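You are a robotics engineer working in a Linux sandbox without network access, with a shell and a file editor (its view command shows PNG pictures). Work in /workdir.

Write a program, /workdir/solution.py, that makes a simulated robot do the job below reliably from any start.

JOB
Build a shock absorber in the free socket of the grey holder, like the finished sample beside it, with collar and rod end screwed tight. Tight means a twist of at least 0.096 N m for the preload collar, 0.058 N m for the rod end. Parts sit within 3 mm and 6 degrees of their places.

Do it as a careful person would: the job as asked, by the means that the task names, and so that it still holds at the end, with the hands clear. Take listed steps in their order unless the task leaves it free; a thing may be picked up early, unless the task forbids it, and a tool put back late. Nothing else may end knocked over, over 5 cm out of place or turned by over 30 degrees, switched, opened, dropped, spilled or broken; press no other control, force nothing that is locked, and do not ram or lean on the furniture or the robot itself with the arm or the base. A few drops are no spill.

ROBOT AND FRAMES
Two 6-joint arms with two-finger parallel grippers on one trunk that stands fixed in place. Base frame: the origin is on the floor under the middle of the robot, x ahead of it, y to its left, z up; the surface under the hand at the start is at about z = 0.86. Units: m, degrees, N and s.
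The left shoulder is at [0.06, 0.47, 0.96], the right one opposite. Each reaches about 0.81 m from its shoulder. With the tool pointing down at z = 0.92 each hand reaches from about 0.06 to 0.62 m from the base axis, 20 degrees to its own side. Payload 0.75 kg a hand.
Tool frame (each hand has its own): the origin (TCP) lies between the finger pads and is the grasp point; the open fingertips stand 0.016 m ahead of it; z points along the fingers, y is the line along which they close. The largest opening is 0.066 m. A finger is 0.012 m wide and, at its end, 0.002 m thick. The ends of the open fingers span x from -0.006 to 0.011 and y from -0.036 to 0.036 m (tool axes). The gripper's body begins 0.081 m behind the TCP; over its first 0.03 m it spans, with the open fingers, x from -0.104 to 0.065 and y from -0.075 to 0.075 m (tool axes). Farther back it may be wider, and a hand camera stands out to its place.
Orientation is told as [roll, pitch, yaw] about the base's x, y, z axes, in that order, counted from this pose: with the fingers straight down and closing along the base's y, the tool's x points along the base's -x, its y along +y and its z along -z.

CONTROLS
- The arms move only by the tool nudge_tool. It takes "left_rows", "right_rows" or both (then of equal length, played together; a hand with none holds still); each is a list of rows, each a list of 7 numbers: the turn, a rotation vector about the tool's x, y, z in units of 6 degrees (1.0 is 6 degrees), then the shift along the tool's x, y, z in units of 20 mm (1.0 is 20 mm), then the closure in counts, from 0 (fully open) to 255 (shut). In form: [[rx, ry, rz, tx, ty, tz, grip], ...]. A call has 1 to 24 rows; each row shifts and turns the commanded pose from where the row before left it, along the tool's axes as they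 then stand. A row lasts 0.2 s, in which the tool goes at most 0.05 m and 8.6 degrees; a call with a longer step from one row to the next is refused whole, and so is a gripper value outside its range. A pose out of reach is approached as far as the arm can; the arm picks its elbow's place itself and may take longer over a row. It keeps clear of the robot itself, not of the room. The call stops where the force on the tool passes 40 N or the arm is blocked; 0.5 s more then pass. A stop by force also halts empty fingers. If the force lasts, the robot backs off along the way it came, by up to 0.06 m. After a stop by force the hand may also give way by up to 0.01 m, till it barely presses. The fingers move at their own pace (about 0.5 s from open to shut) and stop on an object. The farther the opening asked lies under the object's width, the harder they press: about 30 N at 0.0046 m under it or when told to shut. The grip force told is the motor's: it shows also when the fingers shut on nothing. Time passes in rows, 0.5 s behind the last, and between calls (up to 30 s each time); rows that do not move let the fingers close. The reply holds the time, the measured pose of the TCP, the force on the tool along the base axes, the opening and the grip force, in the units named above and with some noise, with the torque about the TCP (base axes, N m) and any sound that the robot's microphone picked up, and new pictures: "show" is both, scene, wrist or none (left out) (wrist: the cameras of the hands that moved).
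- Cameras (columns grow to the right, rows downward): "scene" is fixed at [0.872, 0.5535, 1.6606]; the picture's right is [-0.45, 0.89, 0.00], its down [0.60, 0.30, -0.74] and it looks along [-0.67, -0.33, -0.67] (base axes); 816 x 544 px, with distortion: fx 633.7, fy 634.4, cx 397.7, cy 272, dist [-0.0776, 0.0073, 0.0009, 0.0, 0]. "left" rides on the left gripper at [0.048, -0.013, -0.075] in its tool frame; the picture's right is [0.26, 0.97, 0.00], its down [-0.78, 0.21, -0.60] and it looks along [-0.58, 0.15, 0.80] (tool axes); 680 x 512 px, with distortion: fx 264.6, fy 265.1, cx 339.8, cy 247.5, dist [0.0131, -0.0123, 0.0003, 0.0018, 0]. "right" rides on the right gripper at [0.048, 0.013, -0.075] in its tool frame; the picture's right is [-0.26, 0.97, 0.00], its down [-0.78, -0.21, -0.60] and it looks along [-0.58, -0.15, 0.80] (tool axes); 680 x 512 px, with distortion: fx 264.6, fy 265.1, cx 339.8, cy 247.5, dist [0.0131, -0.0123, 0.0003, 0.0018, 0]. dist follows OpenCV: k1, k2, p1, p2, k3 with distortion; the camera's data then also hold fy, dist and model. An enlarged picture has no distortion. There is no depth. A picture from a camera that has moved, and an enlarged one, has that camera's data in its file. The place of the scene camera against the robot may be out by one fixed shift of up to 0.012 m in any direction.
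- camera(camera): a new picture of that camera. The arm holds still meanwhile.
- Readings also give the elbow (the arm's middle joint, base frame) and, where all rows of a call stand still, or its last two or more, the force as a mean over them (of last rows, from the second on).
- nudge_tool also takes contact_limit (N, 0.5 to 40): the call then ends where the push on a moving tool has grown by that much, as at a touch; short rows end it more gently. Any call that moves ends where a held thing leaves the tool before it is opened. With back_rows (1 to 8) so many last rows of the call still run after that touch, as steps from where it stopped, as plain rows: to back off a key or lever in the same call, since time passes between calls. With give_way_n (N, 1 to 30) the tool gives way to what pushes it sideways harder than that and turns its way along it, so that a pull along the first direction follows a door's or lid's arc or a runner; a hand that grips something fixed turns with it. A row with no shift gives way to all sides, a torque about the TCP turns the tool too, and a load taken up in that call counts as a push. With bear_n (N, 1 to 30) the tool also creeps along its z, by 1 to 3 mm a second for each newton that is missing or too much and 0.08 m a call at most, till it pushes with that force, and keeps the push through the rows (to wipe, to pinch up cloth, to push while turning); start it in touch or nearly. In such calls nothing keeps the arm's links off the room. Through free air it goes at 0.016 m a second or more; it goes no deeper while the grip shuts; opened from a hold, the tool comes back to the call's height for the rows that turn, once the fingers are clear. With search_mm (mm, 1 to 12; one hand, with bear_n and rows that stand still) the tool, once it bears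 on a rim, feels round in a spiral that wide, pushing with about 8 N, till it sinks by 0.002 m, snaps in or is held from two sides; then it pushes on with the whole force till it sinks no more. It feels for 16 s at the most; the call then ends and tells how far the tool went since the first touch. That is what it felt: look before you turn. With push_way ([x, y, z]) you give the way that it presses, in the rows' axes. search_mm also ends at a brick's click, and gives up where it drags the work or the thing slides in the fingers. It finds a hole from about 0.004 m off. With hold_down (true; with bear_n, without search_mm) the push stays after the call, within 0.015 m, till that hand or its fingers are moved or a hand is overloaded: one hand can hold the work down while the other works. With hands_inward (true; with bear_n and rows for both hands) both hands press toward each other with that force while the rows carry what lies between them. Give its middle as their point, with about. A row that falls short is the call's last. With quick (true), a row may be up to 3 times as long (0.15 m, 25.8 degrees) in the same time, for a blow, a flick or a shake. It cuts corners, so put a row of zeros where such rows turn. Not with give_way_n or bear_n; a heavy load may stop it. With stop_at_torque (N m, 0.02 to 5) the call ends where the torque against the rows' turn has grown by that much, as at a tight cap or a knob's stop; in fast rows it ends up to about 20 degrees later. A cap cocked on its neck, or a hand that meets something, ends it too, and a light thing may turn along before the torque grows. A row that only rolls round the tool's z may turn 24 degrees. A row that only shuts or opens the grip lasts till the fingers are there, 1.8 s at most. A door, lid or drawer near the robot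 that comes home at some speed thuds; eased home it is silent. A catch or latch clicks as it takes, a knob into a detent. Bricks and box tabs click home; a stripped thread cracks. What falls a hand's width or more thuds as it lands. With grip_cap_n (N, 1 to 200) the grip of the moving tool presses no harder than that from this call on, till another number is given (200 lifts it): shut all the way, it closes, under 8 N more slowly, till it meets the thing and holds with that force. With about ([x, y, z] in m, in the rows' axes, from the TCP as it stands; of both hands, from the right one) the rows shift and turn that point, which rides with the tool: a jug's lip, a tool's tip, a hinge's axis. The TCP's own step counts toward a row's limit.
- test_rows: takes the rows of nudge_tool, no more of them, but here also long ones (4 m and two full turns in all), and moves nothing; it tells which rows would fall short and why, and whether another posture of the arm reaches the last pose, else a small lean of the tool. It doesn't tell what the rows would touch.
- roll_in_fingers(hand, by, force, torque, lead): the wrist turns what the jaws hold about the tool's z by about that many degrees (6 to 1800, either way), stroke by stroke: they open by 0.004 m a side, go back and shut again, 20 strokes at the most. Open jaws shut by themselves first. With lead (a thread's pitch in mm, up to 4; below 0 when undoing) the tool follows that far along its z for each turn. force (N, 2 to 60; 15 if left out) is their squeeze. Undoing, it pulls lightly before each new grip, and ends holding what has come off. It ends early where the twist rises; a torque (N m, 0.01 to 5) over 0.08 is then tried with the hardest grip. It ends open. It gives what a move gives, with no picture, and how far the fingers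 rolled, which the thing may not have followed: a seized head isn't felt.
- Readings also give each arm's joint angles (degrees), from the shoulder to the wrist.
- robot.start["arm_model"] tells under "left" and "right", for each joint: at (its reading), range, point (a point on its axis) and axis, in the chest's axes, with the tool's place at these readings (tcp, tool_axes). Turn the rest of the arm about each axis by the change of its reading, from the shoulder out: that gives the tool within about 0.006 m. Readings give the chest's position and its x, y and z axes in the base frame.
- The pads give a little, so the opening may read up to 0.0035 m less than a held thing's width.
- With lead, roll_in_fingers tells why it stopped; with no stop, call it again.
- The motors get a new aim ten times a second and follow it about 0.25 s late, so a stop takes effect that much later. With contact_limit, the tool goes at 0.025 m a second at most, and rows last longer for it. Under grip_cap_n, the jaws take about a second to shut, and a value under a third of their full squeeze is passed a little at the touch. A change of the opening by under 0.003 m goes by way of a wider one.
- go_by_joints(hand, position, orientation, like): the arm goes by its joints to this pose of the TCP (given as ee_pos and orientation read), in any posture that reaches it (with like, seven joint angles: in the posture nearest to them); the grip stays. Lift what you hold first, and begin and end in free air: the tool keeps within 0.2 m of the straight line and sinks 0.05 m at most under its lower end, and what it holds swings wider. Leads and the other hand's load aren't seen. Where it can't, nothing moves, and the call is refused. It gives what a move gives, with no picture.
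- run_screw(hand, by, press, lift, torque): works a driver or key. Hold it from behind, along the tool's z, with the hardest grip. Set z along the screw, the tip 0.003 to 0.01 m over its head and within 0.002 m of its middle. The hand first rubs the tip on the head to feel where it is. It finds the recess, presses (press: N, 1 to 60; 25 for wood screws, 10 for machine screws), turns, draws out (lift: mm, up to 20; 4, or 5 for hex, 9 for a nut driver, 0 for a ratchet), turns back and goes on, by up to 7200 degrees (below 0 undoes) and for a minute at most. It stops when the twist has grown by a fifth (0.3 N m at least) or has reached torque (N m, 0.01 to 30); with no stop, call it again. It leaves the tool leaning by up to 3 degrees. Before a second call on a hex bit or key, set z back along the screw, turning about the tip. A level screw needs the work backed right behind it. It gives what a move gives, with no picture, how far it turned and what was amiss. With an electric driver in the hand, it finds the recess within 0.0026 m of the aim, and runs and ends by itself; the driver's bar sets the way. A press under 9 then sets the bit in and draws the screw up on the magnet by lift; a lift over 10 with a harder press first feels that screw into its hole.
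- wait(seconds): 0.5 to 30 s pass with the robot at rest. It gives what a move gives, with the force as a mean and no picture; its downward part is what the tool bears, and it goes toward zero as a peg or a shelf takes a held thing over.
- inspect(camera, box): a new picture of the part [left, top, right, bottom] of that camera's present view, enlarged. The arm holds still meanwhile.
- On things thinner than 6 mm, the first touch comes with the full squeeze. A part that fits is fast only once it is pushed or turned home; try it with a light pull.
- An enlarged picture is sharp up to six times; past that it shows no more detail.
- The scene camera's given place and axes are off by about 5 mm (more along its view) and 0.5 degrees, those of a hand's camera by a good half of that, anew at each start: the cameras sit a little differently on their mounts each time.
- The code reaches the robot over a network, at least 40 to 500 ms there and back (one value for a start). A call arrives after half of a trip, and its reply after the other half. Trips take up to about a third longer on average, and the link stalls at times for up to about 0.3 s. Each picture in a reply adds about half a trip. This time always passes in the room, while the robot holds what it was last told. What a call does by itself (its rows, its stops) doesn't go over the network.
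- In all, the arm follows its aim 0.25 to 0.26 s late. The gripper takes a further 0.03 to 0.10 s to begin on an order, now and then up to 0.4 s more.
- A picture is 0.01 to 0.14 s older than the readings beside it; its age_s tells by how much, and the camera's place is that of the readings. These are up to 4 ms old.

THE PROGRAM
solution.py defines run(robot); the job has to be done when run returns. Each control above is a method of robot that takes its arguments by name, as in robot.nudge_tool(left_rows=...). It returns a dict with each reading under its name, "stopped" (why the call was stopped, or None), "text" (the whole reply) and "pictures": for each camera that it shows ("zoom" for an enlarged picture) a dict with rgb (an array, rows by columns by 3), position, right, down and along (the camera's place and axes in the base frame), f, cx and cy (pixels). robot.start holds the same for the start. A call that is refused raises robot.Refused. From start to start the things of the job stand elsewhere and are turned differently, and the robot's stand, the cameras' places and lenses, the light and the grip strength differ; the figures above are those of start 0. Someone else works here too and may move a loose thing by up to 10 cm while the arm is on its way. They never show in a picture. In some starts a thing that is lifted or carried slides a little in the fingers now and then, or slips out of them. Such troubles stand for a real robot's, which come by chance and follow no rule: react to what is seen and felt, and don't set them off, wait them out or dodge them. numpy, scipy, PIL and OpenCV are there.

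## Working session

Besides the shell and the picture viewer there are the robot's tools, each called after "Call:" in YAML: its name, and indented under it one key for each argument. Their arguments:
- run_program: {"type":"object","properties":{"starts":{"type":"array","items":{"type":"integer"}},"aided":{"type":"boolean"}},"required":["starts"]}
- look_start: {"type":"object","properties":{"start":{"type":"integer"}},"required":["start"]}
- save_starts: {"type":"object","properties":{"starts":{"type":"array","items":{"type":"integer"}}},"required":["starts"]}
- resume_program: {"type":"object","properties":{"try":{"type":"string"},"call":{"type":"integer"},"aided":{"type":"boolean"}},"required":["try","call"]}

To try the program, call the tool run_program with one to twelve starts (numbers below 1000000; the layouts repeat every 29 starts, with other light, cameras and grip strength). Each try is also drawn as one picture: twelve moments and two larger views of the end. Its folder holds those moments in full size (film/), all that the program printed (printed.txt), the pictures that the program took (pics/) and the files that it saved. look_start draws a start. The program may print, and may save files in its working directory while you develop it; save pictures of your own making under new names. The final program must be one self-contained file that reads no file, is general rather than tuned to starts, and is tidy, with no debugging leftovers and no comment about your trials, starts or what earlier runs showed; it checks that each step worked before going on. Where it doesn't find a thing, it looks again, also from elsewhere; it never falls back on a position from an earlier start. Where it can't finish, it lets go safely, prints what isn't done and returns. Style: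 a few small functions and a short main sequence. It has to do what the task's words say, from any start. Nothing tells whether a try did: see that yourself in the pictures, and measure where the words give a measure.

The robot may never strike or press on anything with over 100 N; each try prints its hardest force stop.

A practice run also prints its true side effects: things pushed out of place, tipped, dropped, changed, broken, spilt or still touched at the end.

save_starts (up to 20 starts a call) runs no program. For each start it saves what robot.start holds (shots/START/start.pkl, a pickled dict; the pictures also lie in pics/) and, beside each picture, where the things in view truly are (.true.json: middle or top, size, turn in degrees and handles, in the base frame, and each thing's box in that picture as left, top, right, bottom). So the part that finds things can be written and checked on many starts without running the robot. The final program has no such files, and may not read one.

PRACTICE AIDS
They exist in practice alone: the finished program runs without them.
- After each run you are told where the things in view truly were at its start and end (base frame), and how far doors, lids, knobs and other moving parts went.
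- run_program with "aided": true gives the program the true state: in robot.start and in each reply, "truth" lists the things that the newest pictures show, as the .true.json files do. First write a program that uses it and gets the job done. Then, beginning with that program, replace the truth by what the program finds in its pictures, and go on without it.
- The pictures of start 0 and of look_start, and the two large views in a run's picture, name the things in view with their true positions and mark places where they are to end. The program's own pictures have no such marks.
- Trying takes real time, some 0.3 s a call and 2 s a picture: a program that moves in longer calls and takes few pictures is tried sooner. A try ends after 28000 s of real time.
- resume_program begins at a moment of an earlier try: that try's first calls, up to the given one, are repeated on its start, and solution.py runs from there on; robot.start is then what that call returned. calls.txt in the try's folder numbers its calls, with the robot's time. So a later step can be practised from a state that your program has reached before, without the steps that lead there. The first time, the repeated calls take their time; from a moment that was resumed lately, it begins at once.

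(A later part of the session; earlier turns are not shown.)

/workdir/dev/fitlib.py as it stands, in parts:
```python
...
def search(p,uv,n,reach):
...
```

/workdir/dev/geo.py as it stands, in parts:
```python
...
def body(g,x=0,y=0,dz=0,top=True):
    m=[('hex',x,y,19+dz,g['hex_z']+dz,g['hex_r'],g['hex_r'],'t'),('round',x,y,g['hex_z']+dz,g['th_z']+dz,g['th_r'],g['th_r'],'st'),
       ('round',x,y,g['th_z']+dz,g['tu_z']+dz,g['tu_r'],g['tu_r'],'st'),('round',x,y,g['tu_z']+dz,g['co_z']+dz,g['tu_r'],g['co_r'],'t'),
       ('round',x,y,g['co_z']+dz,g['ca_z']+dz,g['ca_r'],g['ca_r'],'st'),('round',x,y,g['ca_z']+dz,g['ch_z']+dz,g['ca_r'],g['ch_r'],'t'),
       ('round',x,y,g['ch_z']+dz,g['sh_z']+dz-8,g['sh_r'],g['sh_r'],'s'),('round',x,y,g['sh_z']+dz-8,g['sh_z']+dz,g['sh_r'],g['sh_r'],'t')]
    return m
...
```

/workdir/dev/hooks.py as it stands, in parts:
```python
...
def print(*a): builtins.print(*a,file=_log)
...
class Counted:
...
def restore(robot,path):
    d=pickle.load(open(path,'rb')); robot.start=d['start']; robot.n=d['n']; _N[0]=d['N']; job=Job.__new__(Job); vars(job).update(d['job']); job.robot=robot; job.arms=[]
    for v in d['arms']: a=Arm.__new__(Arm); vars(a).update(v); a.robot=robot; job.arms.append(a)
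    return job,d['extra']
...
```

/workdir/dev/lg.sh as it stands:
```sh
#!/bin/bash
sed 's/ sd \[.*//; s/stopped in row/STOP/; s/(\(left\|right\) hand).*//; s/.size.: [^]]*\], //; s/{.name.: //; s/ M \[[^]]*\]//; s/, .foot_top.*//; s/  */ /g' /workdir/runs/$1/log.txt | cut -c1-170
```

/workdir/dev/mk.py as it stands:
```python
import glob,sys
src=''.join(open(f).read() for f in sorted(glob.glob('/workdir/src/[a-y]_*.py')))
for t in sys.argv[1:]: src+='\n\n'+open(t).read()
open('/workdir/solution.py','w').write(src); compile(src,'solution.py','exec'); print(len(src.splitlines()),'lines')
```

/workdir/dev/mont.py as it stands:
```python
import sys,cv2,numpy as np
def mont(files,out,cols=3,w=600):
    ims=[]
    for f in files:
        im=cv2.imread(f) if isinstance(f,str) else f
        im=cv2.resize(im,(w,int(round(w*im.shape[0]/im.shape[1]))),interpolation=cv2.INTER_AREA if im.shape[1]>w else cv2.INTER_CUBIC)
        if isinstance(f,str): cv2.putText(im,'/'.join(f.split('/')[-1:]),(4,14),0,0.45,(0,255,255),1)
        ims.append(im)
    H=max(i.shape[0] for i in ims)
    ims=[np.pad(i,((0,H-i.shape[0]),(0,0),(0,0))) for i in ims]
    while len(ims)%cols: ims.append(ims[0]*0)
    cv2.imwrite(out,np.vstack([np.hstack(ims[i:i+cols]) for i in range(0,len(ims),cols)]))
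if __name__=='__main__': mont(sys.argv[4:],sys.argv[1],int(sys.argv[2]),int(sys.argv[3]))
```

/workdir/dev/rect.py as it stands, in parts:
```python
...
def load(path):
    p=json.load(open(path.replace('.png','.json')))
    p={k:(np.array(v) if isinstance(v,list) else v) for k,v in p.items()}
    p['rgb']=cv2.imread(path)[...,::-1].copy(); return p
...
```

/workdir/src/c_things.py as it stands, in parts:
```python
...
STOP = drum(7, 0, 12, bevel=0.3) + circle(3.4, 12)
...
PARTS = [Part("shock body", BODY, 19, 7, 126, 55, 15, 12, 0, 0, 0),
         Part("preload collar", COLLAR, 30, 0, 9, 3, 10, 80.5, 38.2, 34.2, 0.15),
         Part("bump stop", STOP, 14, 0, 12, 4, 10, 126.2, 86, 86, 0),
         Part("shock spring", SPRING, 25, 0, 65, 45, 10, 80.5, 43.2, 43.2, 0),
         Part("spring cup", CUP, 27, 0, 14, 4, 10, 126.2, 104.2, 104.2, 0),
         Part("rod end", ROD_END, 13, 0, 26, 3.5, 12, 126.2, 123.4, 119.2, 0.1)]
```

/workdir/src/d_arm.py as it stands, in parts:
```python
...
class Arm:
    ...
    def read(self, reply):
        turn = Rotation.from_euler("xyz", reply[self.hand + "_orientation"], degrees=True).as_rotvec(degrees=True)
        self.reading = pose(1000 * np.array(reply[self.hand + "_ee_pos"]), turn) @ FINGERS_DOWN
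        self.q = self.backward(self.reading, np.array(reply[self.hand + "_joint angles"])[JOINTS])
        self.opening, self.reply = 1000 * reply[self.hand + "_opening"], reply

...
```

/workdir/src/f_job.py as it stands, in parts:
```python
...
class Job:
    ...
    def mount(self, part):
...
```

```bash
cd /workdir; dev/lg.sh 021_start30 | awk '/^turns/{f=1} f' | grep "stroke\|shut\|turned" | cut -c1-135 | awk 'NR<=16 || (NR>=56 && NR<=76)'; echo; dev/lg.sh 021_start39 | awk '/saved end_on/{f=1} f' | grep "turns\|stroke\|shut\|turned" | cut -c1-135 | awk 'NR<=3 || (NR>=52 && NR<=72)'
```

```text
t=134.2 shut corner [ 2.58 -0.66 40.12] F [4.4, 4.9, -0.1] open 28.9 grip 22.0 
t=137.2 turned corner [ 2.22 -2.24 40.22] F [-6.4, -10.3, 0.3] open 28.6 grip 21.6 
t=142.8 shut corner [ 0.87 -0.75 39.19] F [3.4, 5.7, -0.2] open 28.9 grip 22.1 
t=145.7 turned corner [ 1.99 -0.38 39.7 ] F [-7.6, -9.8, -0.9] open 28.9 grip 21.9 
t=151.3 shut corner [ 2.38 -0.96 40.52] F [4.6, 4.7, 0.8] open 28.9 grip 21.6 
t=155.0 turned corner [ 2.17 -2. 40.15] F [-6.7, -10.3, 0.2] open 28.9 grip 22.1 
stroke 2 0 -65 [ 0.09 -0.04 37.79 -0.14 0.18 107.11] 'preload collar', 'centre': [0.475, -0.13, 0.902], 'yaw': 29.0, 'tilt': 0
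t=161.9 shut corner [ 2.01 -0.51 38.93] F [4.1, 4.5, 0.0] open 29.1 grip 21.4 
t=164.9 turned corner [ 2.39 -1.04 38.74] F [-7.6, -10.2, 0.3] open 29.1 grip 21.4 
t=170.5 shut corner [ 1.57 -1.05 40.65] F [4.1, 4.1, 0.0] open 28.9 grip 21.8 
t=173.5 turned corner [ 2.36 -1.14 40.36] F [-9.5, -11.5, 1.6] open 28.9 grip 22.3 
t=179.0 shut corner [ 1.99 -0.56 39.7 ] F [2.5, 4.3, -0.2] open 28.9 grip 21.8 
t=182.5 turned corner [ 2.62 -0.98 39.55] F [-9.5, -11.0, -0.3] open 28.9 grip 21.8 
stroke 5 0 -65 [ 0.09 0.06 37.37 -0.2 -0.15 -89.5 ] 'preload collar', 'centre': [0.475, -0.13, 0.902], 'yaw': -161.0, 'tilt': 0
t=189.0 shut corner [ 1.91 -0.68 39.15] F [4.9, 5.2, 0.2] open 28.6 grip 21.7 
t=192.3 turned corner [ 2.01 -1.42 39.27] F [-7.8, -9.5, -1.1] open 28.6 grip 21.3 
stroke 23 0 -66 [ 0.2 -0.44 34.37 -0.23 0.55 175.45] 'preload collar', 'centre': [0.475, -0.13, 0.899], 'yaw': -145.0, 'tilt': 0
t=353.7 shut corner [ 1.44 -0.64 36.55] F [2.3, 2.5, -0.5] open 28.9 grip 21.7 
t=357.1 turned corner [ 4.75 -6.88 36.04] F [-10.2, -15.9, 0.3] open 28.1 grip 21.8 
t=362.9 shut corner [ 1.36 -0.87 35.67] F [3.6, 5.7, 0.6] open 28.9 grip 22.1 
t=366.4 turned corner [ 8.61 -13.4 38.55] F [-10.4, -16.4, 5.0] open 21.8 grip 20.5 
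t=371.9 shut corner [ 1.74 -0.87 35.61] F [2.6, 3.8, 0.3] open 28.9 grip 22.1 
t=375.4 turned corner [ 8.65 -13.18 37.86] F [-4.5, -7.6, 4.9] open 22.9 grip 20.3 
stroke 26 0 -68 [ 0.25 -0.55 34.23 -0.27 -0.07 -25.79] 'preload collar', 'centre': [0.475, -0.13, 0.899], 'yaw': -146.0, 'tilt': 0
t=381.8 shut corner [ 2.91 -1.05 36.69] F [2.7, 3.4, 0.4] open 28.9 grip 23.0 
t=384.8 turned corner [ 8.78 -14.36 39.89] F [-12.1, -17.6, 3.2] open 18.7 grip 21.7 
t=390.4 shut corner [ 1.56 -0.8 36.17] F [4.5, 4.3, -0.3] open 28.9 grip 22.3 
t=393.3 turned corner [ 8.95 -14.48 39.82] F [-13.4, -18.6, 3.2] open 19.0 grip 22.3 
t=399.0 shut corner [ 1.06 -0.8 36.78] F [2.2, 2.7, 0.1] open 28.9 grip 22.1 
t=402.3 turned corner [ 4.49 -6.83 36.25] F [-10.0, -14.5, 0.9] open 28.3 grip 22.1 
stroke 29 0 -66 [ 0.21 -0.46 34.45 -0.12 0.08 138.63] 'preload collar', 'centre': [0.475, -0.13, 0.899], 'yaw': -146.0, 'tilt': 0
t=408.6 shut corner [ 1.73 -1.05 35.17] F [2.3, 3.0, 0.2] open 28.9 grip 21.8 
t=411.9 turned corner [ 1. -0.35 35.64] F [-8.9, -10.5, -0.4] open 28.9 grip 22.2 
t=417.5 shut corner [ 1.95 -0.77 36.27] F [2.5, 3.7, -0.1] open 28.9 grip 21.9 
t=421.0 turned corner [ 4.56 -6.94 35.94] F [-11.9, -14.7, 0.8] open 28.1 grip 22.6 
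t=426.7 shut corner [ 3.14 -0.96 35.46] F [3.9, 4.4, -0.4] open 28.9 grip 22.0 
t=430.1 turned corner [ 4.42 -6.76 36.1 ] F [-9.6, -14.2, 0.3] open 28.1 grip 22.0 

turns right 35 95 -10
t=792.9 shut corner [ 2.02 -0.89 134.46] F [-1.7, -2.9, 0.2] open 5.9 grip 33.4 
t=796.5 turned corner [ 1.05 -0.67 133.77] F [-5.4, -7.5, -1.2] open 5.9 grip 32.8 
t=1049.2 turned corner [ 1.98 0.07 130.78] F [-4.8, -7.7, -0.6] open 5.9 grip 33.2 
t=1055.9 shut corner [ 1.28 2.05 129.59] F [-2.0, -1.4, 0.1] open 12.1 grip 32.6 
t=1060.7 turned corner [ 2.42 -0.65 129.29] F [-6.0, -8.8, -0.1] open 12.1 grip 32.9 
t=1067.5 shut corner [ 1.2 0.82 129.41] F [-4.8, -2.5, -0.1] open 5.9 grip 33.2 
t=1071.5 turned corner [ 1.71 0.31 129.53] F [-5.3, -7.5, -0.4] open 5.9 grip 32.8 
stroke 23 80.33611868524648 -10 [ -2.19 0.16 119.8 0.62 -0.49 -91.59] 'rod end', 'centre': [0.475, -0.08, 0.991], 'yaw': 171.0, 'tilt':
t=1079.5 shut corner [ 1.54 0.47 129.92] F [-6.9, -5.5, -0.1] open 12.1 grip 33.8 
t=1083.2 turned corner [ 2.43 -0.39 129.64] F [-6.0, -8.1, -0.3] open 12.1 grip 33.1 
t=1090.0 shut corner [ 1.69 1.48 129.7 ] F [-7.2, -5.2, -0.4] open 5.9 grip 33.0 
t=1095.2 turned corner [ 1.67 0.29 129.31] F [-5.2, -8.0, 0.4] open 5.1 grip 33.1 
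t=1101.8 shut corner [ 1.01 1. 129.81] F [-6.8, -4.9, -0.3] open 12.9 grip 33.3 
t=1106.7 turned corner [ 1.13 1.01 129.91] F [-5.7, -8.0, 0.3] open 12.9 grip 33.1 
stroke 26 80.35391572135106 -10 [ -1.65 0.23 119.03 0.57 -1.12 9.44] 'rod end', 'centre': [0.475, -0.08, 0.991], 'yaw': -88.0, 'tilt': 
t=1115.2 shut corner [ 0.46 0.98 128.28] F [-6.4, -3.4, 0.2] open 5.9 grip 33.9 
t=1121.0 turned corner [ 1.29 1.66 128.35] F [-4.1, -8.0, 0.0] open 6.6 grip 32.7 
t=1127.6 shut corner [ 1.3 0.98 129.21] F [-6.5, -4.5, -0.6] open 13.3 grip 32.9 
t=1132.4 turned corner [ 1.82 0.49 130.05] F [-3.5, -6.8, 0.0] open 7.0 grip 33.2 
t=1140.2 shut corner [ 0.97 0.93 129.09] F [-6.2, -4.3, -0.5] open 13.3 grip 33.4 
t=1145.4 turned corner [ 2.12 0.62 129.93] F [-2.8, -7.0, 0.4] open 7.0 grip 33.4 
stroke 29 80.37312956752092 -9 [ -2.51 -0.66 119.68 -0.41 -1.02 103.97] 'rod end', 'centre': [0.475, -0.08, 0.991], 'yaw': -170.0, 'til
t=1152.5 shut corner [ 2.66 1.43 128.04] F [2.2, 2.9, 3.9] open 5.9 grip 33.4 
```

```bash
cd /workdir; for k in 30 31 34 36 39 48 51 57; do python3 - $k <<'E'
import sys,re
k=sys.argv[1]; L=open(f'/workdir/runs/021_start{k}/log.txt').read().splitlines()
part=None; out=[]; grip=0
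for l in L:
    if l.startswith('seated') and ('collar' in l or 'rod end' in l): out.append('\n  '+re.search(r"'name': '(.*?)'",l).group(1)+' rest '+re.search(r"'yaw': (\S+?)\.0",l).group(1)+':'); n=0; seq=[]
    if ' turned ' in l: grip=re.search(r'grip (\S+)',l).group(1); st='stopped' in l
    if l.startswith('stroke'):
        z=float(re.findall(r'-?\d+\.\d*',l.split('[')[1])[2]); 
        if z<34.8 or 118<z<120.0:
            n+=1
            if n<14: out.append(f"[{l.split()[1]} z{z:.1f} y{re.search(r'.yaw.: (\S+?)\.0',l).group(1)} b{l.split()[-1][:-2]} g{grip}{' STOP' if st else ''}]")
print(k,' '.join(out))
E
done; grep " shut \| turned " runs/021_start39/log.txt | tail -8 | cut -c1-140
```

```text
30 
  preload collar rest -145: [23 z34.4 y-145 b-90 g21.9] [26 z34.2 y-146 b-90 g20.3] [29 z34.5 y-146 b-91 g22.1] [32 z34.5 y-146 b-90 g22.0] [35 z34.4 y-147 b-92 g22.2] [38 z34.3 y-147 b-91 g20.7] [41 z34.4 y-146 b-90 g21.9] [44 z34.4 y-146 b-90 g21.7] [47 z34.4 y-146 b-90 g22.0] [50 z34.3 y-147 b-92 g20.7] [53 z34.3 y-145 b-90 g22.5] [56 z34.3 y-145 b-90 g20.6] [59 z34.4 y-146 b-90 g22.3]
31 
  preload collar rest 95: [14 z34.3 y95 b-90 g32.7] [17 z34.4 y95 b-90 g32.8] [20 z34.5 y95 b-90 g33.4] [23 z34.4 y95 b-90 g33.0] [26 z34.4 y95 b-90 g33.4] [29 z34.4 y95 b-90 g32.7] [32 z34.4 y95 b-90 g26.3] [34 z34.5 y96 b-90 g33.1 STOP] [35 z34.4 y94 b-91 g32.6 STOP]
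34 
  preload collar rest 1: [14 z34.4 y33 b-92 g24.0] [17 z34.3 y1 b-90 g25.4] [20 z34.4 y1 b-90 g24.7] [23 z34.3 y1 b-90 g25.3] [26 z34.3 y2 b-89 g21.6] [29 z34.5 y1 b-90 g25.2] [32 z34.5 y2 b-90 g24.5] [34 z34.5 y1 b-90 g25.0 STOP] [35 z34.5 y0 b-91 g24.8] [38 z34.5 y1 b-90 g25.1] [39 z34.5 y1 b-90 g24.7 STOP] 
  rod end rest -129: [20 z120.0 y-179 b-92 g25.1] [23 z119.0 y-90 b-93 g24.5] [26 z119.2 y1 b-92 g25.1] [28 z119.3 y-109 b-91 g24.8 STOP] [29 z119.4 y-112 b-89 g24.8 STOP]
36 
  preload collar rest -59: [14 z34.5 y-59 b-90 g29.8 STOP] [17 z34.6 y-59 b-90 g29.8] [18 z34.5 y-59 b-90 g30.5 STOP] 
  rod end rest 109: [20 z119.9 y-89 b-92 g30.0] [23 z119.7 y92 b-92 g30.5] [26 z119.6 y-179 b-92 g30.4] [28 z119.6 y45 b-89 g29.5 STOP] [29 z119.3 y5 b-91 g30.2] [31 z119.7 y-68 b-92 g30.2 STOP]
39 
  preload collar rest -28: [17 z34.5 y-29 b-90 g33.1] [20 z34.6 y-31 b-92 g33.3] [23 z34.6 y-31 b-92 g33.4] [26 z34.5 y-31 b-93 g32.8] [29 z34.5 y-31 b-93 g32.4] [32 z34.5 y-31 b-92 g33.0] [34 z34.1 y-30 b-91 g33.2 STOP] [35 z34.3 y-27 b-89 g32.1 STOP] 
  rod end rest 38: [20 z119.7 y80 b-92 g32.9] [23 z119.8 y171 b-90 g32.8] [26 z119.0 y-88 b-92 g33.1] [29 z119.7 y-170 b-90 g33.4] [32 z119.4 y-172 b-90 g32.9] [35 z119.8 y-179 b-90 g33.3] [38 z119.7 y179 b-91 g32.2] [41 z118.7 y176 b-92 g33.5 STOP] [44 z119.7 y176 b-91 g33.0] [47 z119.3 y175 b-90 g33.0] [50 z119.3 y174 b-92 g33.1] [53 z119.7 y172 b-91 g32.5] [56 z119.9 y171 b-91 g32.8]
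48 
  preload collar rest 95: [14 z34.6 y95 b-90 g31.1] [15 z34.5 y95 b-90 g32.9 STOP] [17 z34.4 y93 b-92 g32.6 STOP] 
  rod end rest 60: [17 z120.0 y171 b-92 g33.1] [20 z119.6 y-10 b-93 g33.1] [21 z119.8 y-41 b-91 g33.2 STOP] [23 z119.3 y172 b-91 g32.9] [26 z119.3 y-10 b-90 g33.0 STOP]
51 
  preload collar rest 102: [38 z34.6 y-132 b-90 g32.9] [41 z34.5 y127 b-91 g33.4] [44 z34.3 y100 b-91 g32.9] [47 z34.3 y100 b-91 g32.7] [49 z34.4 y101 b-90 g32.1 STOP]
57 
  preload collar rest 146: [17 z34.4 y166 b-92 g33.2] [20 z34.3 y143 b-92 g33.0] [23 z34.4 y143 b-92 g33.0] [26 z34.3 y143 b-93 g33.3] [29 z34.4 y143 b-93 g32.7] [32 z34.3 y143 b-92 g32.5] [35 z34.3 y144 b-92 g32.9] [37 z34.1 y145 b-91 g33.6 STOP] [38 z34.4 y146 b-90 g32.2] [41 z34.3 y143 b-93 g33.4] [44 z34.3 y143 b-92 g33.2] [47 z34.4 y143 b-92 g32.7] [50 z34.4 y143 b-92 g33.3] 
  rod end rest -58: [20 z119.9 y-98 b-92 g33.1]
t=1786.9 shut corner [  0.73   1.32 129.3 ] F [-6.5, -5.2, 1.4] M [0.19, -0.16, -0.12] open 12.5 grip 32.5 
t=1791.4 turned corner [  2.96  -0.07 129.58] F [-5.0, -8.4, 0.5] M [0.15, -0.03, 0.09] open 6.2 grip 32.9 
t=1799.2 shut corner [  0.87   0.85 130.3 ] F [-3.0, -1.9, 0.9] M [-0.12, 0.11, 0.08] open 12.1 grip 33.5 
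t=1802.8 turned corner [  3.39   0.21 131.14] F [-5.6, -8.6, 0.5] M [0.12, -0.09, 0.09] open 5.9 grip 33.1 
t=1809.4 shut corner [  1.86   1.85 129.59] F [-7.6, -5.0, 0.6] M [0.17, -0.17, -0.14] open 12.5 grip 33.1 
t=1814.2 turned corner [  2.88   0.78 131.16] F [-4.9, -7.4, -0.1] M [0.09, -0.02, 0.11] open 5.5 grip 33.0 
t=1820.8 shut corner [  0.27   2.52 129.58] F [-7.3, -5.1, -0.5] M [0.12, -0.11, -0.15] open 12.5 grip 33.0 
t=1825.0 turned corner [  2.25   1.15 130.57] F [-5.3, -7.8, -0.2] M [0.19, -0.11, 0.12] open 5.1 grip 33.2 
```

```bash
cd /workdir; for k in 30 31 34 39 51 36; do python3 - $k <<'E'
import sys,re,numpy as np
k=sys.argv[1]; L=open(f'/workdir/runs/021_start{k}/log.txt').read().splitlines()
out=[]
for l in L:
    if l.startswith('turns'): _,h,lean,first,last=l.split(); lean=np.radians(float(lean)); last=np.radians(float(last)); z=np.array([np.sin(lean)*np.cos(last),np.sin(lean)*np.sin(last),-np.cos(lean)]); out.append('\n  '+l+':'); n=0
    if ' turned ' in l:
        M=np.array(eval(re.search(r'M (\[.*?\])',l).group(1))); n+=1
        if n<52: out.append('%d%s'%(round(100*M@z),'*' if 'stopped' in l else ''))
print(k,' '.join(out))
E
done; dev/lg.sh 021_start51 | grep -v "fit.*score 0.[5-9]" | tail -22 | cut -c1-150
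```

```text
30 
  turns right 40 0 -65: 4 -2 -2 0 -8 -1 -1 -1 3 -3 1 0 -4 5 -7 0 -3 -6 -4 2 -3 -3 -12 -25 -25 -11 -20 -13 -12 -23 -18 -27 -25 -20 -21 -20 -2 -17 -22 -22 -15 -23 -21 -31 -27 -24 -19 -24 -23 -20 -23
31 
  turns left 35 -5 -110: 4 0 0 -2 -3 -4 7 -2 1 2 9 6 6 -16 -10 -3 -5 1 -10 -6 -6 -11 -10 -3 -10 -2 -13 -4 -6 -7 -6 -21 -5 -2 -10* 13*
34 
  turns left 30 -15 -110: 3 3 -2 2 -4 0 3 3 8 3 0 -4 -2 4 4 -19 -11 -4 -10 -6 -3 0 -8 -10 -20 -6 -8 -9 -2 -6 -17 -8 -12 -6 -4* -14 -8 -5 -5 0* 
  turns right 35 105 0: 0 10 7 4 -1 7 4 0 5 3 5 6 13* 22* 19* 10* 0 0 3 4 1 4 3 5 0 4 5 4 -2* 20*
39 
  turns left 55 -10 -95: -5 -4 -5 2 4 0 -8 3 -2 -2 0 -5 3 5 2 3 -7 -11 -13 -11 -16 -15 -17 -14 -11 -12 -16 -13 -14 -10 -13 -9 -11 -9 17* 9* 
  turns right 35 95 -10: -1 0 5 -1 7 0 -4 -6 2 -2 -2 6 -2 2 -1* -5 -5 -3 -10 3 -1 -1 0 7 -5 -3 -17 -18 -21 -17 -21 -19 -16 -18 -11 -15 -18 -16 -15 -19 -17 6* -7 -12 -12 -9 -5 -2 -7 -7 -11
51 
  turns right 30 -15 -50: 3 -3 1 4 1 2 1 -4 3 4 -1 0 2 2 1 5 3 -1 -2 1 4 -1 -1 5 0 6 4 7 2 7 2 6 4 3 2 2 4 5 6 4 4 1 -22 -31 -27 -24 -20 -26 -23 2* 0
36 
  turns left 35 -5 -110: 7 5 -2 1 3 7 5 6 2 3 1 4 1 -16 1* -7 -9 -9 -2* 
  turns right 35 105 0: -5 3 -1 1* 1 -1 0 -2 5 3 1 0 2 6 -5 8 8 8 11* 3 0 -14* 7 2 2 7 3 -2 -15* -15 -19 12*
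t=622.1 turned corner [-5.97 6.41 35.19] F [-6.2, -7.2, -0.4] open 28.4 grip 32.5 
 settle [-0.81 -0.21 -0.56]
t=627.9 shut corner [-2.15 -0.03 35.11] F [6.9, 5.6, -0.4] open 28.7 grip 32.8 
t=631.6 turned corner [-5.81 6.29 34.88] F [-5.8, -6.8, 0.0] open 28.4 grip 32.7 
stroke 47 -15 -48 [-0.18 0.41 34.3 0.48 0.32 19.71] 'preload collar', 'centre': [0.525, -0.13, 0.899], 'yaw': 100.0, 'tilt': 0
 settle [0.96 0.13 0.34]
t=639.0 shut corner [-0.58 -0.08 34.92] F [3.2, 1.9, 0.0] open 28.7 grip 33.1 
t=641.4 turned corner [-3.26 3.91 37.13] F [-7.1, -7.0, 0.8] open 28.7 grip 33.1 
 settle [-0.24 0.55 -0.57]
t=647.1 shut corner [-1.4 0.03 34.91] F [2.5, 2.7, 0.8] open 28.7 grip 32.4 
 >> 337 nudge_tool STOP 7 
t=649.8 turned corner [-2.29 2.27 33.55] F [6.5, 7.8, 2.3] open 28.4 grip 32.1 STOP 7 
stroke 49 -15 -38 [ -0.43 0.46 34.4 0.06 0.32 -34.28] 'preload collar', 'centre': [0.525, -0.13, 0.899], 'yaw': 101.0, 'tilt': 0
 settle [ 2.11 0.66 19.67]
 settle [ 0.52 0.07 10.11]
 settle [ 1.05 -0.84 3.99]
t=661.6 shut corner [-1.85 0.92 32.39] F [-2.9, -2.0, -0.4] open 28.7 grip 32.6 
t=664.0 turned corner [-1.12 -0.05 46.37] F [-9.9, -9.5, -2.2] open 28.7 grip 33.0 
 fit068 BUILD score 0.28 off [-0.69 0.07 -0.02 -0.05 0.13 0.01]
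 fit069 COLLAR score 0.15 off [-0.99 1.46 -2.96 -0.56 0.03 1.13]
!! TROUBLE the preload collar is not on the build
== saved trouble349 at call 349
```

```bash
cd /workdir; dev/lg.sh 021_start46 | awk '/^--- shock body/{f=1} f' | grep -v "settle" | cut -c1-120 | grep -v " sink" | head -34; dev/lg.sh 021_start46 | awk '/^--- preload/{f=1} f' | grep " sink" | cut -c1-70 | sed -n '10,30p' | tr '\n' ';'; echo; echo ==== 41; dev/lg.sh 021_start41 | awk '/^--- preload/{f=1} f' | cut -c1-120 | tail -22
```

```text
--- shock body left 50 -50 -50
 fit013 BODY score 0.75 off [-6.41 0.7 -5.45 -0.14 0.45 1.02]
 fit014 BODY score 0.64 off [0.03 0.03 0.33 0.37 0.28 0.2 ]
t=59.0 gripped corner [-54.47 84.89 47.39] F [0.3, 0.1, 2.6] open 18.2 grip 12.2 
 fit015 BODY score 0.73 off [ 0.79 -0.83 0.48 -1.24 -0.18 -0.93]
 fit016 HOLDER score 0.26 off [ 1.22 0.23 0.1 0.15 -0.17 -0.07]
 fit017 BODY score 0.77 off [ 0.26 -0.18 -0.1 0.05 -0.07 0.68]
 fit018 HOLDER score 0.12 off [-1.5 0.19 -1. 0.67 -0.44 0.81]
hover [ 3.69 0.65 34.52 -0.73 -0.06 -0.17] axis [-1.5 0.19 -1. 0.67 -0.44 0.81]
t=79.9 pushed corner [ 0.47 -3.33 62.46] F [3.2, -3.3, 7.5] open 18.2 grip 16.0 
 fit019 BODY score 0.81 off [-0.98 1.14 -0.14 0.88 0.78 0.24]
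pushed [-0.24 0.49 9.22 0.14 1.07 -0.43]
 fit020 BODY score 0.77 off [ 0.27 -0.24 0.21 -0.16 -0.19 0.02]
 fit021 HOLDER score 0.25 off [-1.01 0.18 -0.61 0.34 0.37 -0.55]
hover [ 1.85 -0.22 36.89 -0.42 -0.77 0.52] axis [-2.51 0.36 -1.61 1.01 -0.07 0.27]
t=94.8 pushed corner [-3.39 -4.55 51.2 ] F [-3.1, 3.5, 2.5] open 18.2 grip 15.8 
 fit022 BODY score 0.83 off [-0.03 -0.29 -0.37 -0.35 -0.23 0.65]
pushed [-0.88 -1.17 -1.6 -0.33 -1.86 0.52]
 fit023 BODY score 0.65 off [-2.28 -0.64 -2.5 -0.62 0.83 -1.09]
seated [-2.27 -0.66 -2.5 -0.63 0.83 -0.57] 'shock body', 'centre': [0.525, -0.08, 0.927], 'yaw': -90.0, 'tilt': 0
== saved body_on at call 73
== saved body at call 73
--- preload collar right 35 45 -5
 fit024 COLLAR score 0.54 off [-1.62 -2.42 0.43 0.01 0.1 -1.65]
 fit025 COLLAR score 0.59 off [-0.41 0.04 0.18 -0.06 0.14 0.09]
t=117.9 gripped corner [-145.75 -95.31 2.48] F [-1.5, -0.6, 3.7] open 29.1 grip 10.0 
 fit026 COLLAR score 0.56 off [-0.46 -0.43 0.99 0.1 0.15 -0.53]
 fit027 HOLDER score 0.72 off [-0.44 1.02 1.23 0.17 0.06 -0.01]
 fit028 COLLAR score 0.57 off [-0.34 1.28 -1.26 -0.14 -0.08 -1.61]
 fit029 BUILD score 0.38 off [ 0.03 0.55 -0.09 -0.9 0.62 0.38]
hover [ -1.03 -1.73 136.33 0.29 -1.45 57.1 ] axis [-2.49 0.91 -1.68 0.11 0.55 0.66]
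t=150.5 pushed corner [ 1.5 -0.45 41. ] F [0.0, -2.4, 7.2] open 29.4 grip 10.6 
 fit030 COLLAR score 0.51 off [-0.02 -0.11 0.82 -0.4 0.1 -0.79]
 fit031 COLLAR score 0.54 off [-0.01 -0.19 0.61 -0.61 0.87 -3.8 ]
 sink [ 0. -1.54 16.72] lag 4.9 [0.2, 0.1, 0.8]; sink [-0.51 -0.94 9.53] lag 4.7 [2.1, 1.8, 2.7]; sink [-0.21 -1.18 3.98] lag 6.2 [0.2, 0.2, 2.1]; sink [ 0.64 0.55 -0.26] lag 5.9 [0.6, 1.2, 1.8]; sink [0.44 0.05 5.74] lag 0.0 [0.1, -0.5, 0.9]; sink [ 0.01 -0.67 4.05] lag 0.8 [3.4, 1.9, 3.0]; sink [ 0.26 -1.1 1.01] lag 0.3 [-0.2, 0.4, 2.1]; sink [ 0.22 -1.05 -0.38] lag 0.0 [-2.8, -3.2, 0.3]; sink [ 0.59 -1.13 37.92] lag 0.0 [-2.8, -3.2, 0.3]; sink [ 0.12 0.01 31.72] lag 0.8 [-1.3, -3.2, 0.4]; sink [ 0.67 -0.34 24.82] lag 0.9 [1.0, 0.5, 3.2]; sink [ 0.6 0. 18.9] lag 2.0 [-0.5, -0.7, 1.9]; sink [ 0.4 -0.27 11.69] lag 1.8 [2.0, 1.1, 2.7]; sink [ 0.89 -0.63 6.26] lag 3.3 [0.9, 1.0, 1.9]; sink [ 1.58 -1.43 3.18] lag 6.5 [-3.0, -1.9, 5.5]; sink [ 2.83 -2.04 51.02] lag 0.0 [-0.2, 0.5, 2.7]; sink [ 2.06 -1.26 42.92] lag 0.0 [5.2, 7.9, 1.6]; sink [ 0.26 -1.28 32.56] lag 0.0 [7.1, 8.7, 1.2]; sink [-0.21 -0.74 25.73] lag 0.2 [1.4, 1.9, -2.1]; sink [ 0.37 -0.08 17.49] lag 0.0 [2.9, 3.3, 1.0]; sink [-0.08 -1.36 13.99] lag 3.5 [-2.9, -2.9, -1.1];
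==== 41
--- preload collar right 50 45 10
 fit021 COLLAR score 0.62 off [ 0.54 -3.82 0.8 0.03 -0.02 -0.67]
 fit022 COLLAR score 0.67 off [-1.43 3.39 -0.61 -0.01 0.06 0.95]
 sink [ 0.06 -4.53 7.75] lag 0.0 [-3.1, -1.7, 2.7]
 sink [ 1.93 -3.51 5.55] lag 1.8 [-2.2, -0.7, 1.5]
 sink [ 3.64 -3.05 2.4 ] lag 2.7 [-2.4, -2.0, 1.9]
 sink [ 4.17 -0.58 3.51] lag 6.2 [-0.2, 0.8, 2.9]
 sink [ 3.78 -0.61 -1.02] lag 5.1 [0.5, 0.6, 1.4]
 settle [ 3.78 -0.61 -1.02]
 settle [ 2.15 -0.19 -2.83]
t=102.3 gripped corner [ 22.28 -157.2 -0.25] F [-0.6, 1.6, 3.6] open 29.3 grip 9.8 
 fit023 COLLAR score 0.74 off [ 0.37 -0.81 -0.17 -2.35 -0.54 1. ]
 fit024 HOLDER score 0.47 off [-0.05 -0.09 2.79 1.56 -0.66 0.05]
 fit025 COLLAR score 0.75 off [-0.13 0.17 0.13 0.03 -0.05 1.28]
 fit026 BUILD score 0.51 off [ 1.03 0.76 1.38 -0.1 0.3 -0.09]
hover [ -15.12 -186.9 102.85 -1.56 -1.99 38.72] axis [0.19 1.82 2.56 0.11 0.62 0.15]
 sink [ -14.41 -186.98 19.67] lag 0.0 [5.2, 5.0, 0.1]
 sink [ -16.28 -184.51 23.6 ] lag 10.9 [3.1, 3.5, -2.2]
 settle [ -15.7 -183.34 27.37]
```

```bash
cd /workdir; dev/lg.sh 021_start46 | awk '/^--- preload/{f=1} f' | grep "pushed\|hover\|BUILD" | cut -c1-120; python3 - <<'E'
import cv2,numpy as np
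R='/workdir/runs/'
ims=[cv2.imread(R+p) for p in ['021_start46/fit016_0.jpg','021_start46/fit018_0.jpg','021_start46/fit029_0.jpg']]
import glob
ims+=[cv2.imread(sorted(glob.glob(R+f'021_start{k}/film/*'))[-1]) for k in (41,31,53)]
print([sorted(glob.glob(R+f'021_start{k}/film/*'))[-3:] for k in (41,)])
ims=[cv2.resize(i,(600,440),interpolation=cv2.INTER_AREA) for i in ims]
cv2.imwrite('/tmp/m.png',np.vstack([np.hstack(ims[:3]),np.hstack(ims[3:])]))
E
```

```text
 fit029 BUILD score 0.38 off [ 0.03 0.55 -0.09 -0.9 0.62 0.38]
hover [ -1.03 -1.73 136.33 0.29 -1.45 57.1 ] axis [-2.49 0.91 -1.68 0.11 0.55 0.66]
t=150.5 pushed corner [ 1.5 -0.45 41. ] F [0.0, -2.4, 7.2] open 29.4 grip 10.6 
pushed [ 2.51 -1.56 41.14 1.83 -2.38 51.72]
 fit034 BUILD score 0.11 off [-0.83 0.79 0.12 -0.19 0.19 0.02]
hover [ 2.15 -2.14 134.05 -0.31 -2.03 55.33] axis [-3.33 1.7 -1.56 -0.08 0.74 0.68]
t=174.1 pushed corner [-1.08 2.43 52.02] F [3.5, 3.7, 7.0] open 29.1 grip 9.3 
pushed [ 1.08 0.33 52.02 4.83 0.21 55.68]
 fit039 BUILD score 0.12 off [-0.47 0.19 -0.47 -0.24 -0.47 -0.44]
hover [ 0.56 0.22 134.05 0.04 0.22 56.44] axis [-3.81 1.87 -2.02 -0.32 0.26 0.24]
t=200.0 pushed corner [-0.82 2.89 52.2 ] F [-0.7, -1.9, 6.7] open 29.1 grip 9.8 
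pushed [ 1.64 0.6 52.95 2.79 0.63 52.73]
 fit043 BUILD score 0.15 off [ 0.36 -1.62 0.35 -0.03 0.14 0.09]
hover [ -0.42 0.86 136.73 -0.13 -0.82 55.48] axis [-3.44 0.26 -1.66 -0.34 0.4 0.33]
t=226.3 pushed corner [ 1.03 0.19 50.88] F [1.3, 0.1, 8.7] open 29.1 grip 9.5 
pushed [ 2.75 -0.36 51.6 5.04 2.99 55.09]
[['/workdir/runs/021_start41/film/09_102s.png', '/workdir/runs/021_start41/film/10_121s.png', '/workdir/runs/021_start41/film/11_136s.png']]
```

View /tmp/m.png

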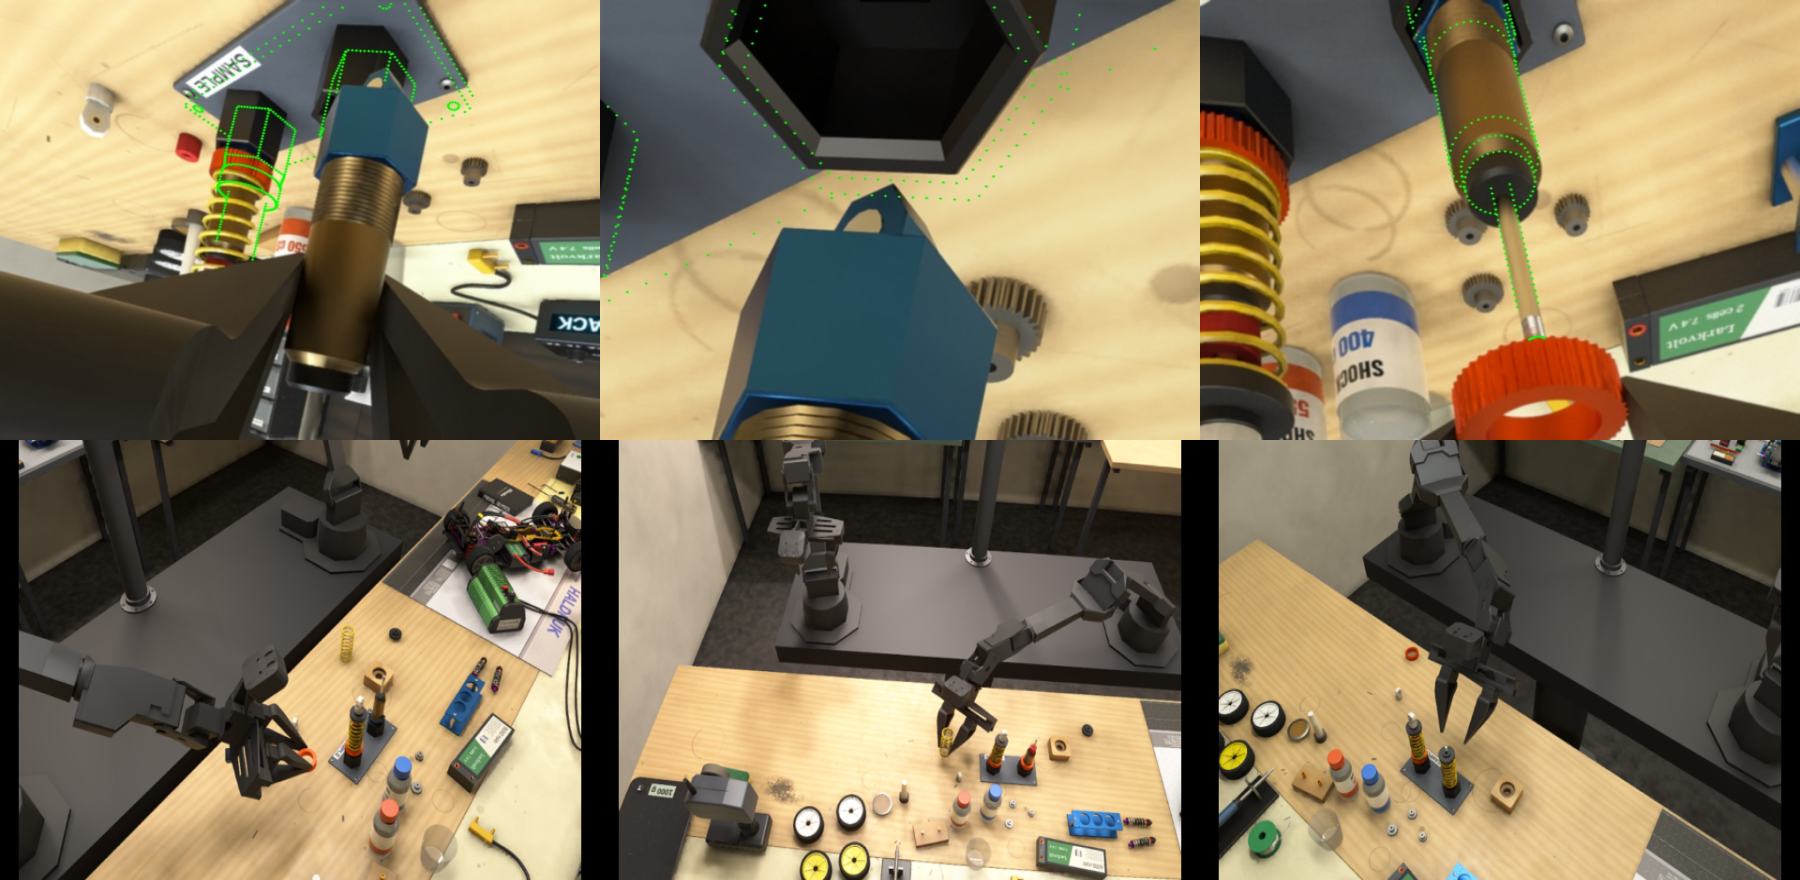

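```bash
cd /workdir; dev/lg.sh 021_start53 | awk '/^--- preload/{f=1} /^--- bump/{f=0} /^--- spring cup/{f=1} f' | grep -v "stops so far" | cut -c1-110 | head -48; echo; dev/lg.sh 021_start31 | awk '/^--- shock spring/{f=1} f' | cut -c1-110 | tail -8; tail -22 runs/021_start41/calls.txt | head -14 | tr '\n' ';'; grep -h "passed its limit" runs/021_start{31,53}/log.txt | cut -c1-60
```

```text
--- preload collar right 50 45 10
 fit022 COLLAR score 0.02 off [ 7.95 3.51 0.34 -0.01 0.01 0.34]
!! TROUBLE the preload collar is not where it was seen
== saved trouble63 at call 63
!! MOVED before preload collar preload collar [0.372, -0.178, 0.865] -> [0.354, -0.235, 0.865] tilt 0 yaw -150
--- preload collar right 50 40 10
 fit023 COLLAR score 0.68 off [ 1.46 2. 1.48 -0.08 -0.1 0.15]
 fit024 COLLAR score 0.73 off [ 0.53 -0.01 -0.29 -0.08 -0.04 -0.03]
 sink [-28.82 -29.71 0.93] lag 0.0 [-3.2, -2.1, 1.5]
 sink [-27.07 -27.21 1.85] lag 1.9 [-2.7, -1.6, 1.8]
 sink [-27.09 -26.84 0.53] lag 2.4 [-3.7, -3.1, 1.8]
 settle [-27.09 -26.84 0.53]
 settle [-6.46 -9.73 21.59]
t=126.3 gripped corner [-168.34 -257.4 33.05] F [-2.6, -2.1, 1.2] open 0.3 grip 0.0 
!! TROUBLE the preload collar is not in the hand
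== saved trouble80 at call 80
--- preload collar right 50 40 10
 fit025 COLLAR score 0.65 off [ 1.8 2.3 1.21 -0.08 -0.1 -0.51]
 fit026 COLLAR score 0.70 off [-0.01 -0.21 0.09 -0.05 -0.06 0.32]
 sink [-22.87 -24.88 6.69] lag 0.0 [-2.1, -1.7, 3.4]
 sink [-21.32 -24.15 3.49] lag 0.8 [-1.6, -1.3, 2.6]
 sink [-19.25 -23.37 1. ] lag 1.8 [-1.6, -1.4, 1.4]
 sink [-18.73 -22.74 0.4 ] lag 2.2 [-1.5, -1.4, 2.6]
 settle [-18.73 -22.74 0.4 ]
 settle [-4.89 -7.43 14.31]
t=156.9 gripped corner [-167.81 -258.45 23.83] F [-0.1, -1.9, -0.1] open 0.0 grip 0.0 
!! TROUBLE the preload collar is not in the hand
== saved trouble98 at call 98
--- spring cup right 50 20 10
 >> 200 nudge_tool STOP 15 
!! TROUBLE the right arm was stopped on its way
== saved trouble200 at call 200
!! MOVED before spring cup rod end [0.442, -0.188, 0.873] -> [0.447, -0.185, 0.873] tilt 0 yaw -2.0
--- spring cup right 50 20 10
 fit048 CUP score 0.72 off [ 1.33 -1.3 1.7 -0.07 -0.11 0.83]
 fit049 CUP score 0.73 off [ 0.33 0.09 0.26 -0.04 -0.08 -0.43]
 sink [-7.3 4.13 8.35] lag 0.0 [-3.0, -3.2, 0.8]
 sink [-4.58 4.42 7.91] lag 3.6 [-2.3, -1.9, 2.0]
 sink [-2.94 4.49 5.74] lag 5.4 [0.2, -1.3, 2.3]
 sink [-2.41 2.98 1.33] lag 5.0 [-1.1, -2.7, 3.1]
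 sink [-0.96 1.53 1.52] lag 6.5 [-1.8, -1.4, 1.9]
 sink [-0.17 0.62 0.68] lag 7.2 [-1.7, -1.8, 1.2]
 settle [-0.17 0.62 0.68]
t=324.3 gripped corner [ -54.7 -120.71 6.45] F [-1.7, -1.8, 3.2] open 26.5 grip 7.9 
 fit050 CUP score 0.74 off [-0.01 -0.3 0.27 -0.03 -0.02 -1.89]
 fit051 HOLDER score 0.66 off [0.4 0.39 0.55 0.17 0.06 0.04]
 fit052 CUP score 0.76 off [-0.01 0.25 -0.53 -0.06 -0.15 -1.65]
 fit053 BUILD score 0.36 off [-0.93 0.07 -0.04 -0.14 0.45 0.67]

 sink [-1.71 -1.01 1.33] lag 1.2 [1.4, -2.6, 1.0]
 sink [-0.21 0.22 -1.13] lag 0.1 [2.0, -3.9, 0.7]
 settle [-0.21 0.22 -1.13]
t=542.0 gripped corner [ 11.78 -200.13 45.52] F [1.2, -3.5, 1.5] open 24.7 grip 8.9 
 fit069 SPRING score 0.61 off [-0.1 0.38 2.26 0.17 -0.06 17.05]
 >> 329 nudge_tool STOP 3 
!! TROUBLE the left arm was stopped on its way
== saved trouble329 at call 329
65 91.5 s nudge_tool;66 91.8 s inspect;67 93.2 s nudge_tool;68 94.3 s nudge_tool;69 95.5 s nudge_tool;70 96.7 s nudge_tool;71 97.8 s nudge_tool;72 99.0 s nudge_tool;73 102.3 s nudge_tool;74 104.6 s nudge_tool;75 104.8 s inspect;76 107.5 s nudge_tool;77 107.7 s inspect;78 113.9 s nudge_tool;   >> 329 nudge_tool stopped in row 3 (left hand): the force
   >> 200 nudge_tool stopped in row 15 (right hand): the for
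```

```bash
cd /workdir; python3 - <<'E'
import re,glob,collections,numpy as np
S=collections.defaultdict(list); A=collections.defaultdict(list)
for k in (30,31,34,36,39,48,51,53,57):
    part='cal'; n=0
    for l in open(f'/workdir/runs/021_start{k}/log.txt'):
        if l.startswith('---'): part=' '.join(l.split()[1:3]); n=0
        if l.startswith('turns'): part+=' T'
        if l.startswith('hover'): n+=1
        if l.startswith('seated'): A[part].append(n)
        m=re.match(r'\s+fit\d+ (\S+) score (\S+)',l)
        if m: S[part,m.group(1)].append(float(m.group(2)))
for k,v in S.items(): print(k,len(v),np.percentile(v,[0,5,25,50,100]).round(2))
print(dict(A))
E
cat > /tmp/a.py <<'E'
import sys,types; sys.path.insert(0,'/workdir/dev')
from lib import *
m=types.ModuleType('devtypes'); sys.modules['devtypes']=m; m.Piece=Piece
for p in '53/trouble80','53/trouble200','31/trouble329':
    d=pickle.load(open(f'/workdir/runs/021_start{p}.pkl','rb'))
    for a in d['arms']: print(p,a['hand'],'q',a['q'],'bias',a['bias'],'off',a['offsets'])
E
python3 /tmp/a.py
```

```text
('cal', 'shape8') 18 [0.47 0.5  0.6  0.64 0.71]
('cal', 'HOLDER') 90 [0.   0.61 0.67 0.71 0.78]
('shock body', 'BODY') 57 [0.41 0.63 0.68 0.73 0.84]
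('shock body', 'HOLDER') 19 [0.63 0.63 0.69 0.72 0.82]
('preload collar', 'COLLAR') 60 [0.02 0.49 0.56 0.6  0.73]
('preload collar', 'HOLDER') 8 [0.66 0.67 0.69 0.76 0.8 ]
('preload collar', 'BUILD') 16 [0.69 0.72 0.76 0.78 0.87]
('preload collar T', 'BUILD') 132 [0.28 0.67 0.76 0.8  0.87]
('preload collar T', 'COLLAR') 132 [0.15 0.53 0.58 0.61 0.85]
('bump stop', 'STOP') 45 [0.08 0.31 0.82 0.85 0.94]
('bump stop', 'HOLDER') 7 [0.64 0.66 0.72 0.76 0.78]
('bump stop', 'BUILD') 14 [0.73 0.74 0.76 0.79 0.85]
('shock spring', 'SPRING') 43 [0.32 0.36 0.62 0.69 0.77]
('shock spring', 'HOLDER') 6 [0.6  0.62 0.68 0.72 0.76]
('shock spring', 'BUILD') 12 [0.42 0.44 0.5  0.56 0.67]
('spring cup', 'CUP') 36 [0.29 0.66 0.7  0.72 0.77]
('spring cup', 'HOLDER') 6 [0.63 0.64 0.67 0.72 0.78]
('spring cup', 'BUILD') 12 [0.36 0.4  0.45 0.52 0.64]
('rod end', 'ROD_END') 32 [0.62 0.64 0.67 0.74 0.83]
('rod end', 'HOLDER') 5 [0.6  0.61 0.66 0.71 0.79]
('rod end', 'BUILD') 11 [0.44 0.44 0.49 0.52 0.65]
('rod end T', 'BUILD') 89 [0.35 0.4  0.42 0.47 0.62]
('rod end T', 'ROD_END') 89 [0.45 0.49 0.67 0.73 0.87]
{'shock body': [1, 1, 1, 1, 1, 1, 1, 1, 2], 'preload collar': [1, 1, 1, 1, 1, 1, 1, 1], 'bump stop': [1, 1, 1, 1, 1, 1, 1], 'shock spring': [1, 1, 1, 1, 1, 1], 'spring cup': [1, 1, 1, 1, 1], 'rod end': [1, 1, 2, 1, 1]}
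53/trouble80 left q [ 14.93 -28.19  97.2   -0.62 110.25  12.86] bias [0.13 0.2  0.01 0.07 0.04 0.15] off [-0.03 -0.14  0.84  0.54 -0.74  1.83]
53/trouble80 right q [ 37.09 -17.33 142.05   3.81  12.96  -4.36] bias [ 1.11  2.5   0.94  0.35 -0.82 -1.16] off [-0.01  0.56 -0.31  0.07  0.59 -0.31]
53/trouble200 left q [ 14.48 -28.08  98.41  -0.65 109.24  12.51] bias [ 0.27  0.27 -0.52 -0.06  0.42  0.4 ] off [-0.03 -0.14  0.84  0.54 -0.74  1.83]
53/trouble200 right q [ 49.98  16.8  115.28 -63.11  21.53  88.73] bias [ 1.15  1.51 -1.76 -0.68 -0.1   0.1 ] off [-0.01  0.56 -0.31  0.07  0.59 -0.31]
31/trouble329 left q [ 60.82  54.98  39.69 -27.97  46.71  37.41] bias [-0.11  0.1   1.35  0.36 -0.71  0.21] off [-0.01  0.1   0.08  0.04 -0.3  -1.25]
31/trouble329 right q [ 15.04 -29.02 100.42  -3.14 107.88  14.26] bias [-0.09  0.06 -0.1   0.01  0.1  -0.1 ] off [-0.05  0.21 -0.43  2.87  0.07  0.91]
```

```bash
cd /workdir; cat > dev/e8.py <<'E'
def run(robot):
    robot=Counted(robot); job,_=restore(robot,'/workdir/runs/021_start41/body.pkl')
    for a in job.arms: a.robot=robot
    real=robot.r
    class Spy:
        def __getattr__(s,k):
            f=getattr(robot,k)
            def g(**kw):
                if k=='nudge_tool' and len(kw.get('right_rows',[]))>4:
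                    t=real.test_rows(right_rows=kw['right_rows']); print('TEST',{k:v for k,v in t.items() if k!='text'} if 0 else '',t['text'][:600])
                o=f(**kw)
                if k=='nudge_tool':
                    print('Q',len(kw.get('right_rows',[])),o['right_joint angles'],[l for l in o['text'].splitlines() if not any(l.startswith(x) for x in o)],[k for k in o if k not in robot.start])
                return o
            return g
    job.arms[1].robot=Spy()
    job.arms[1].settle=lambda *a,**k: None if job.arms[1].opening>40 else sys.exit()
    job.mount(PARTS[1])
E
python3 dev/mk.py dev/hooks.py dev/e8.py; grep "saved body at" runs/021_start41/log.txt
```

```text
874 lines
== saved body at call 58
```

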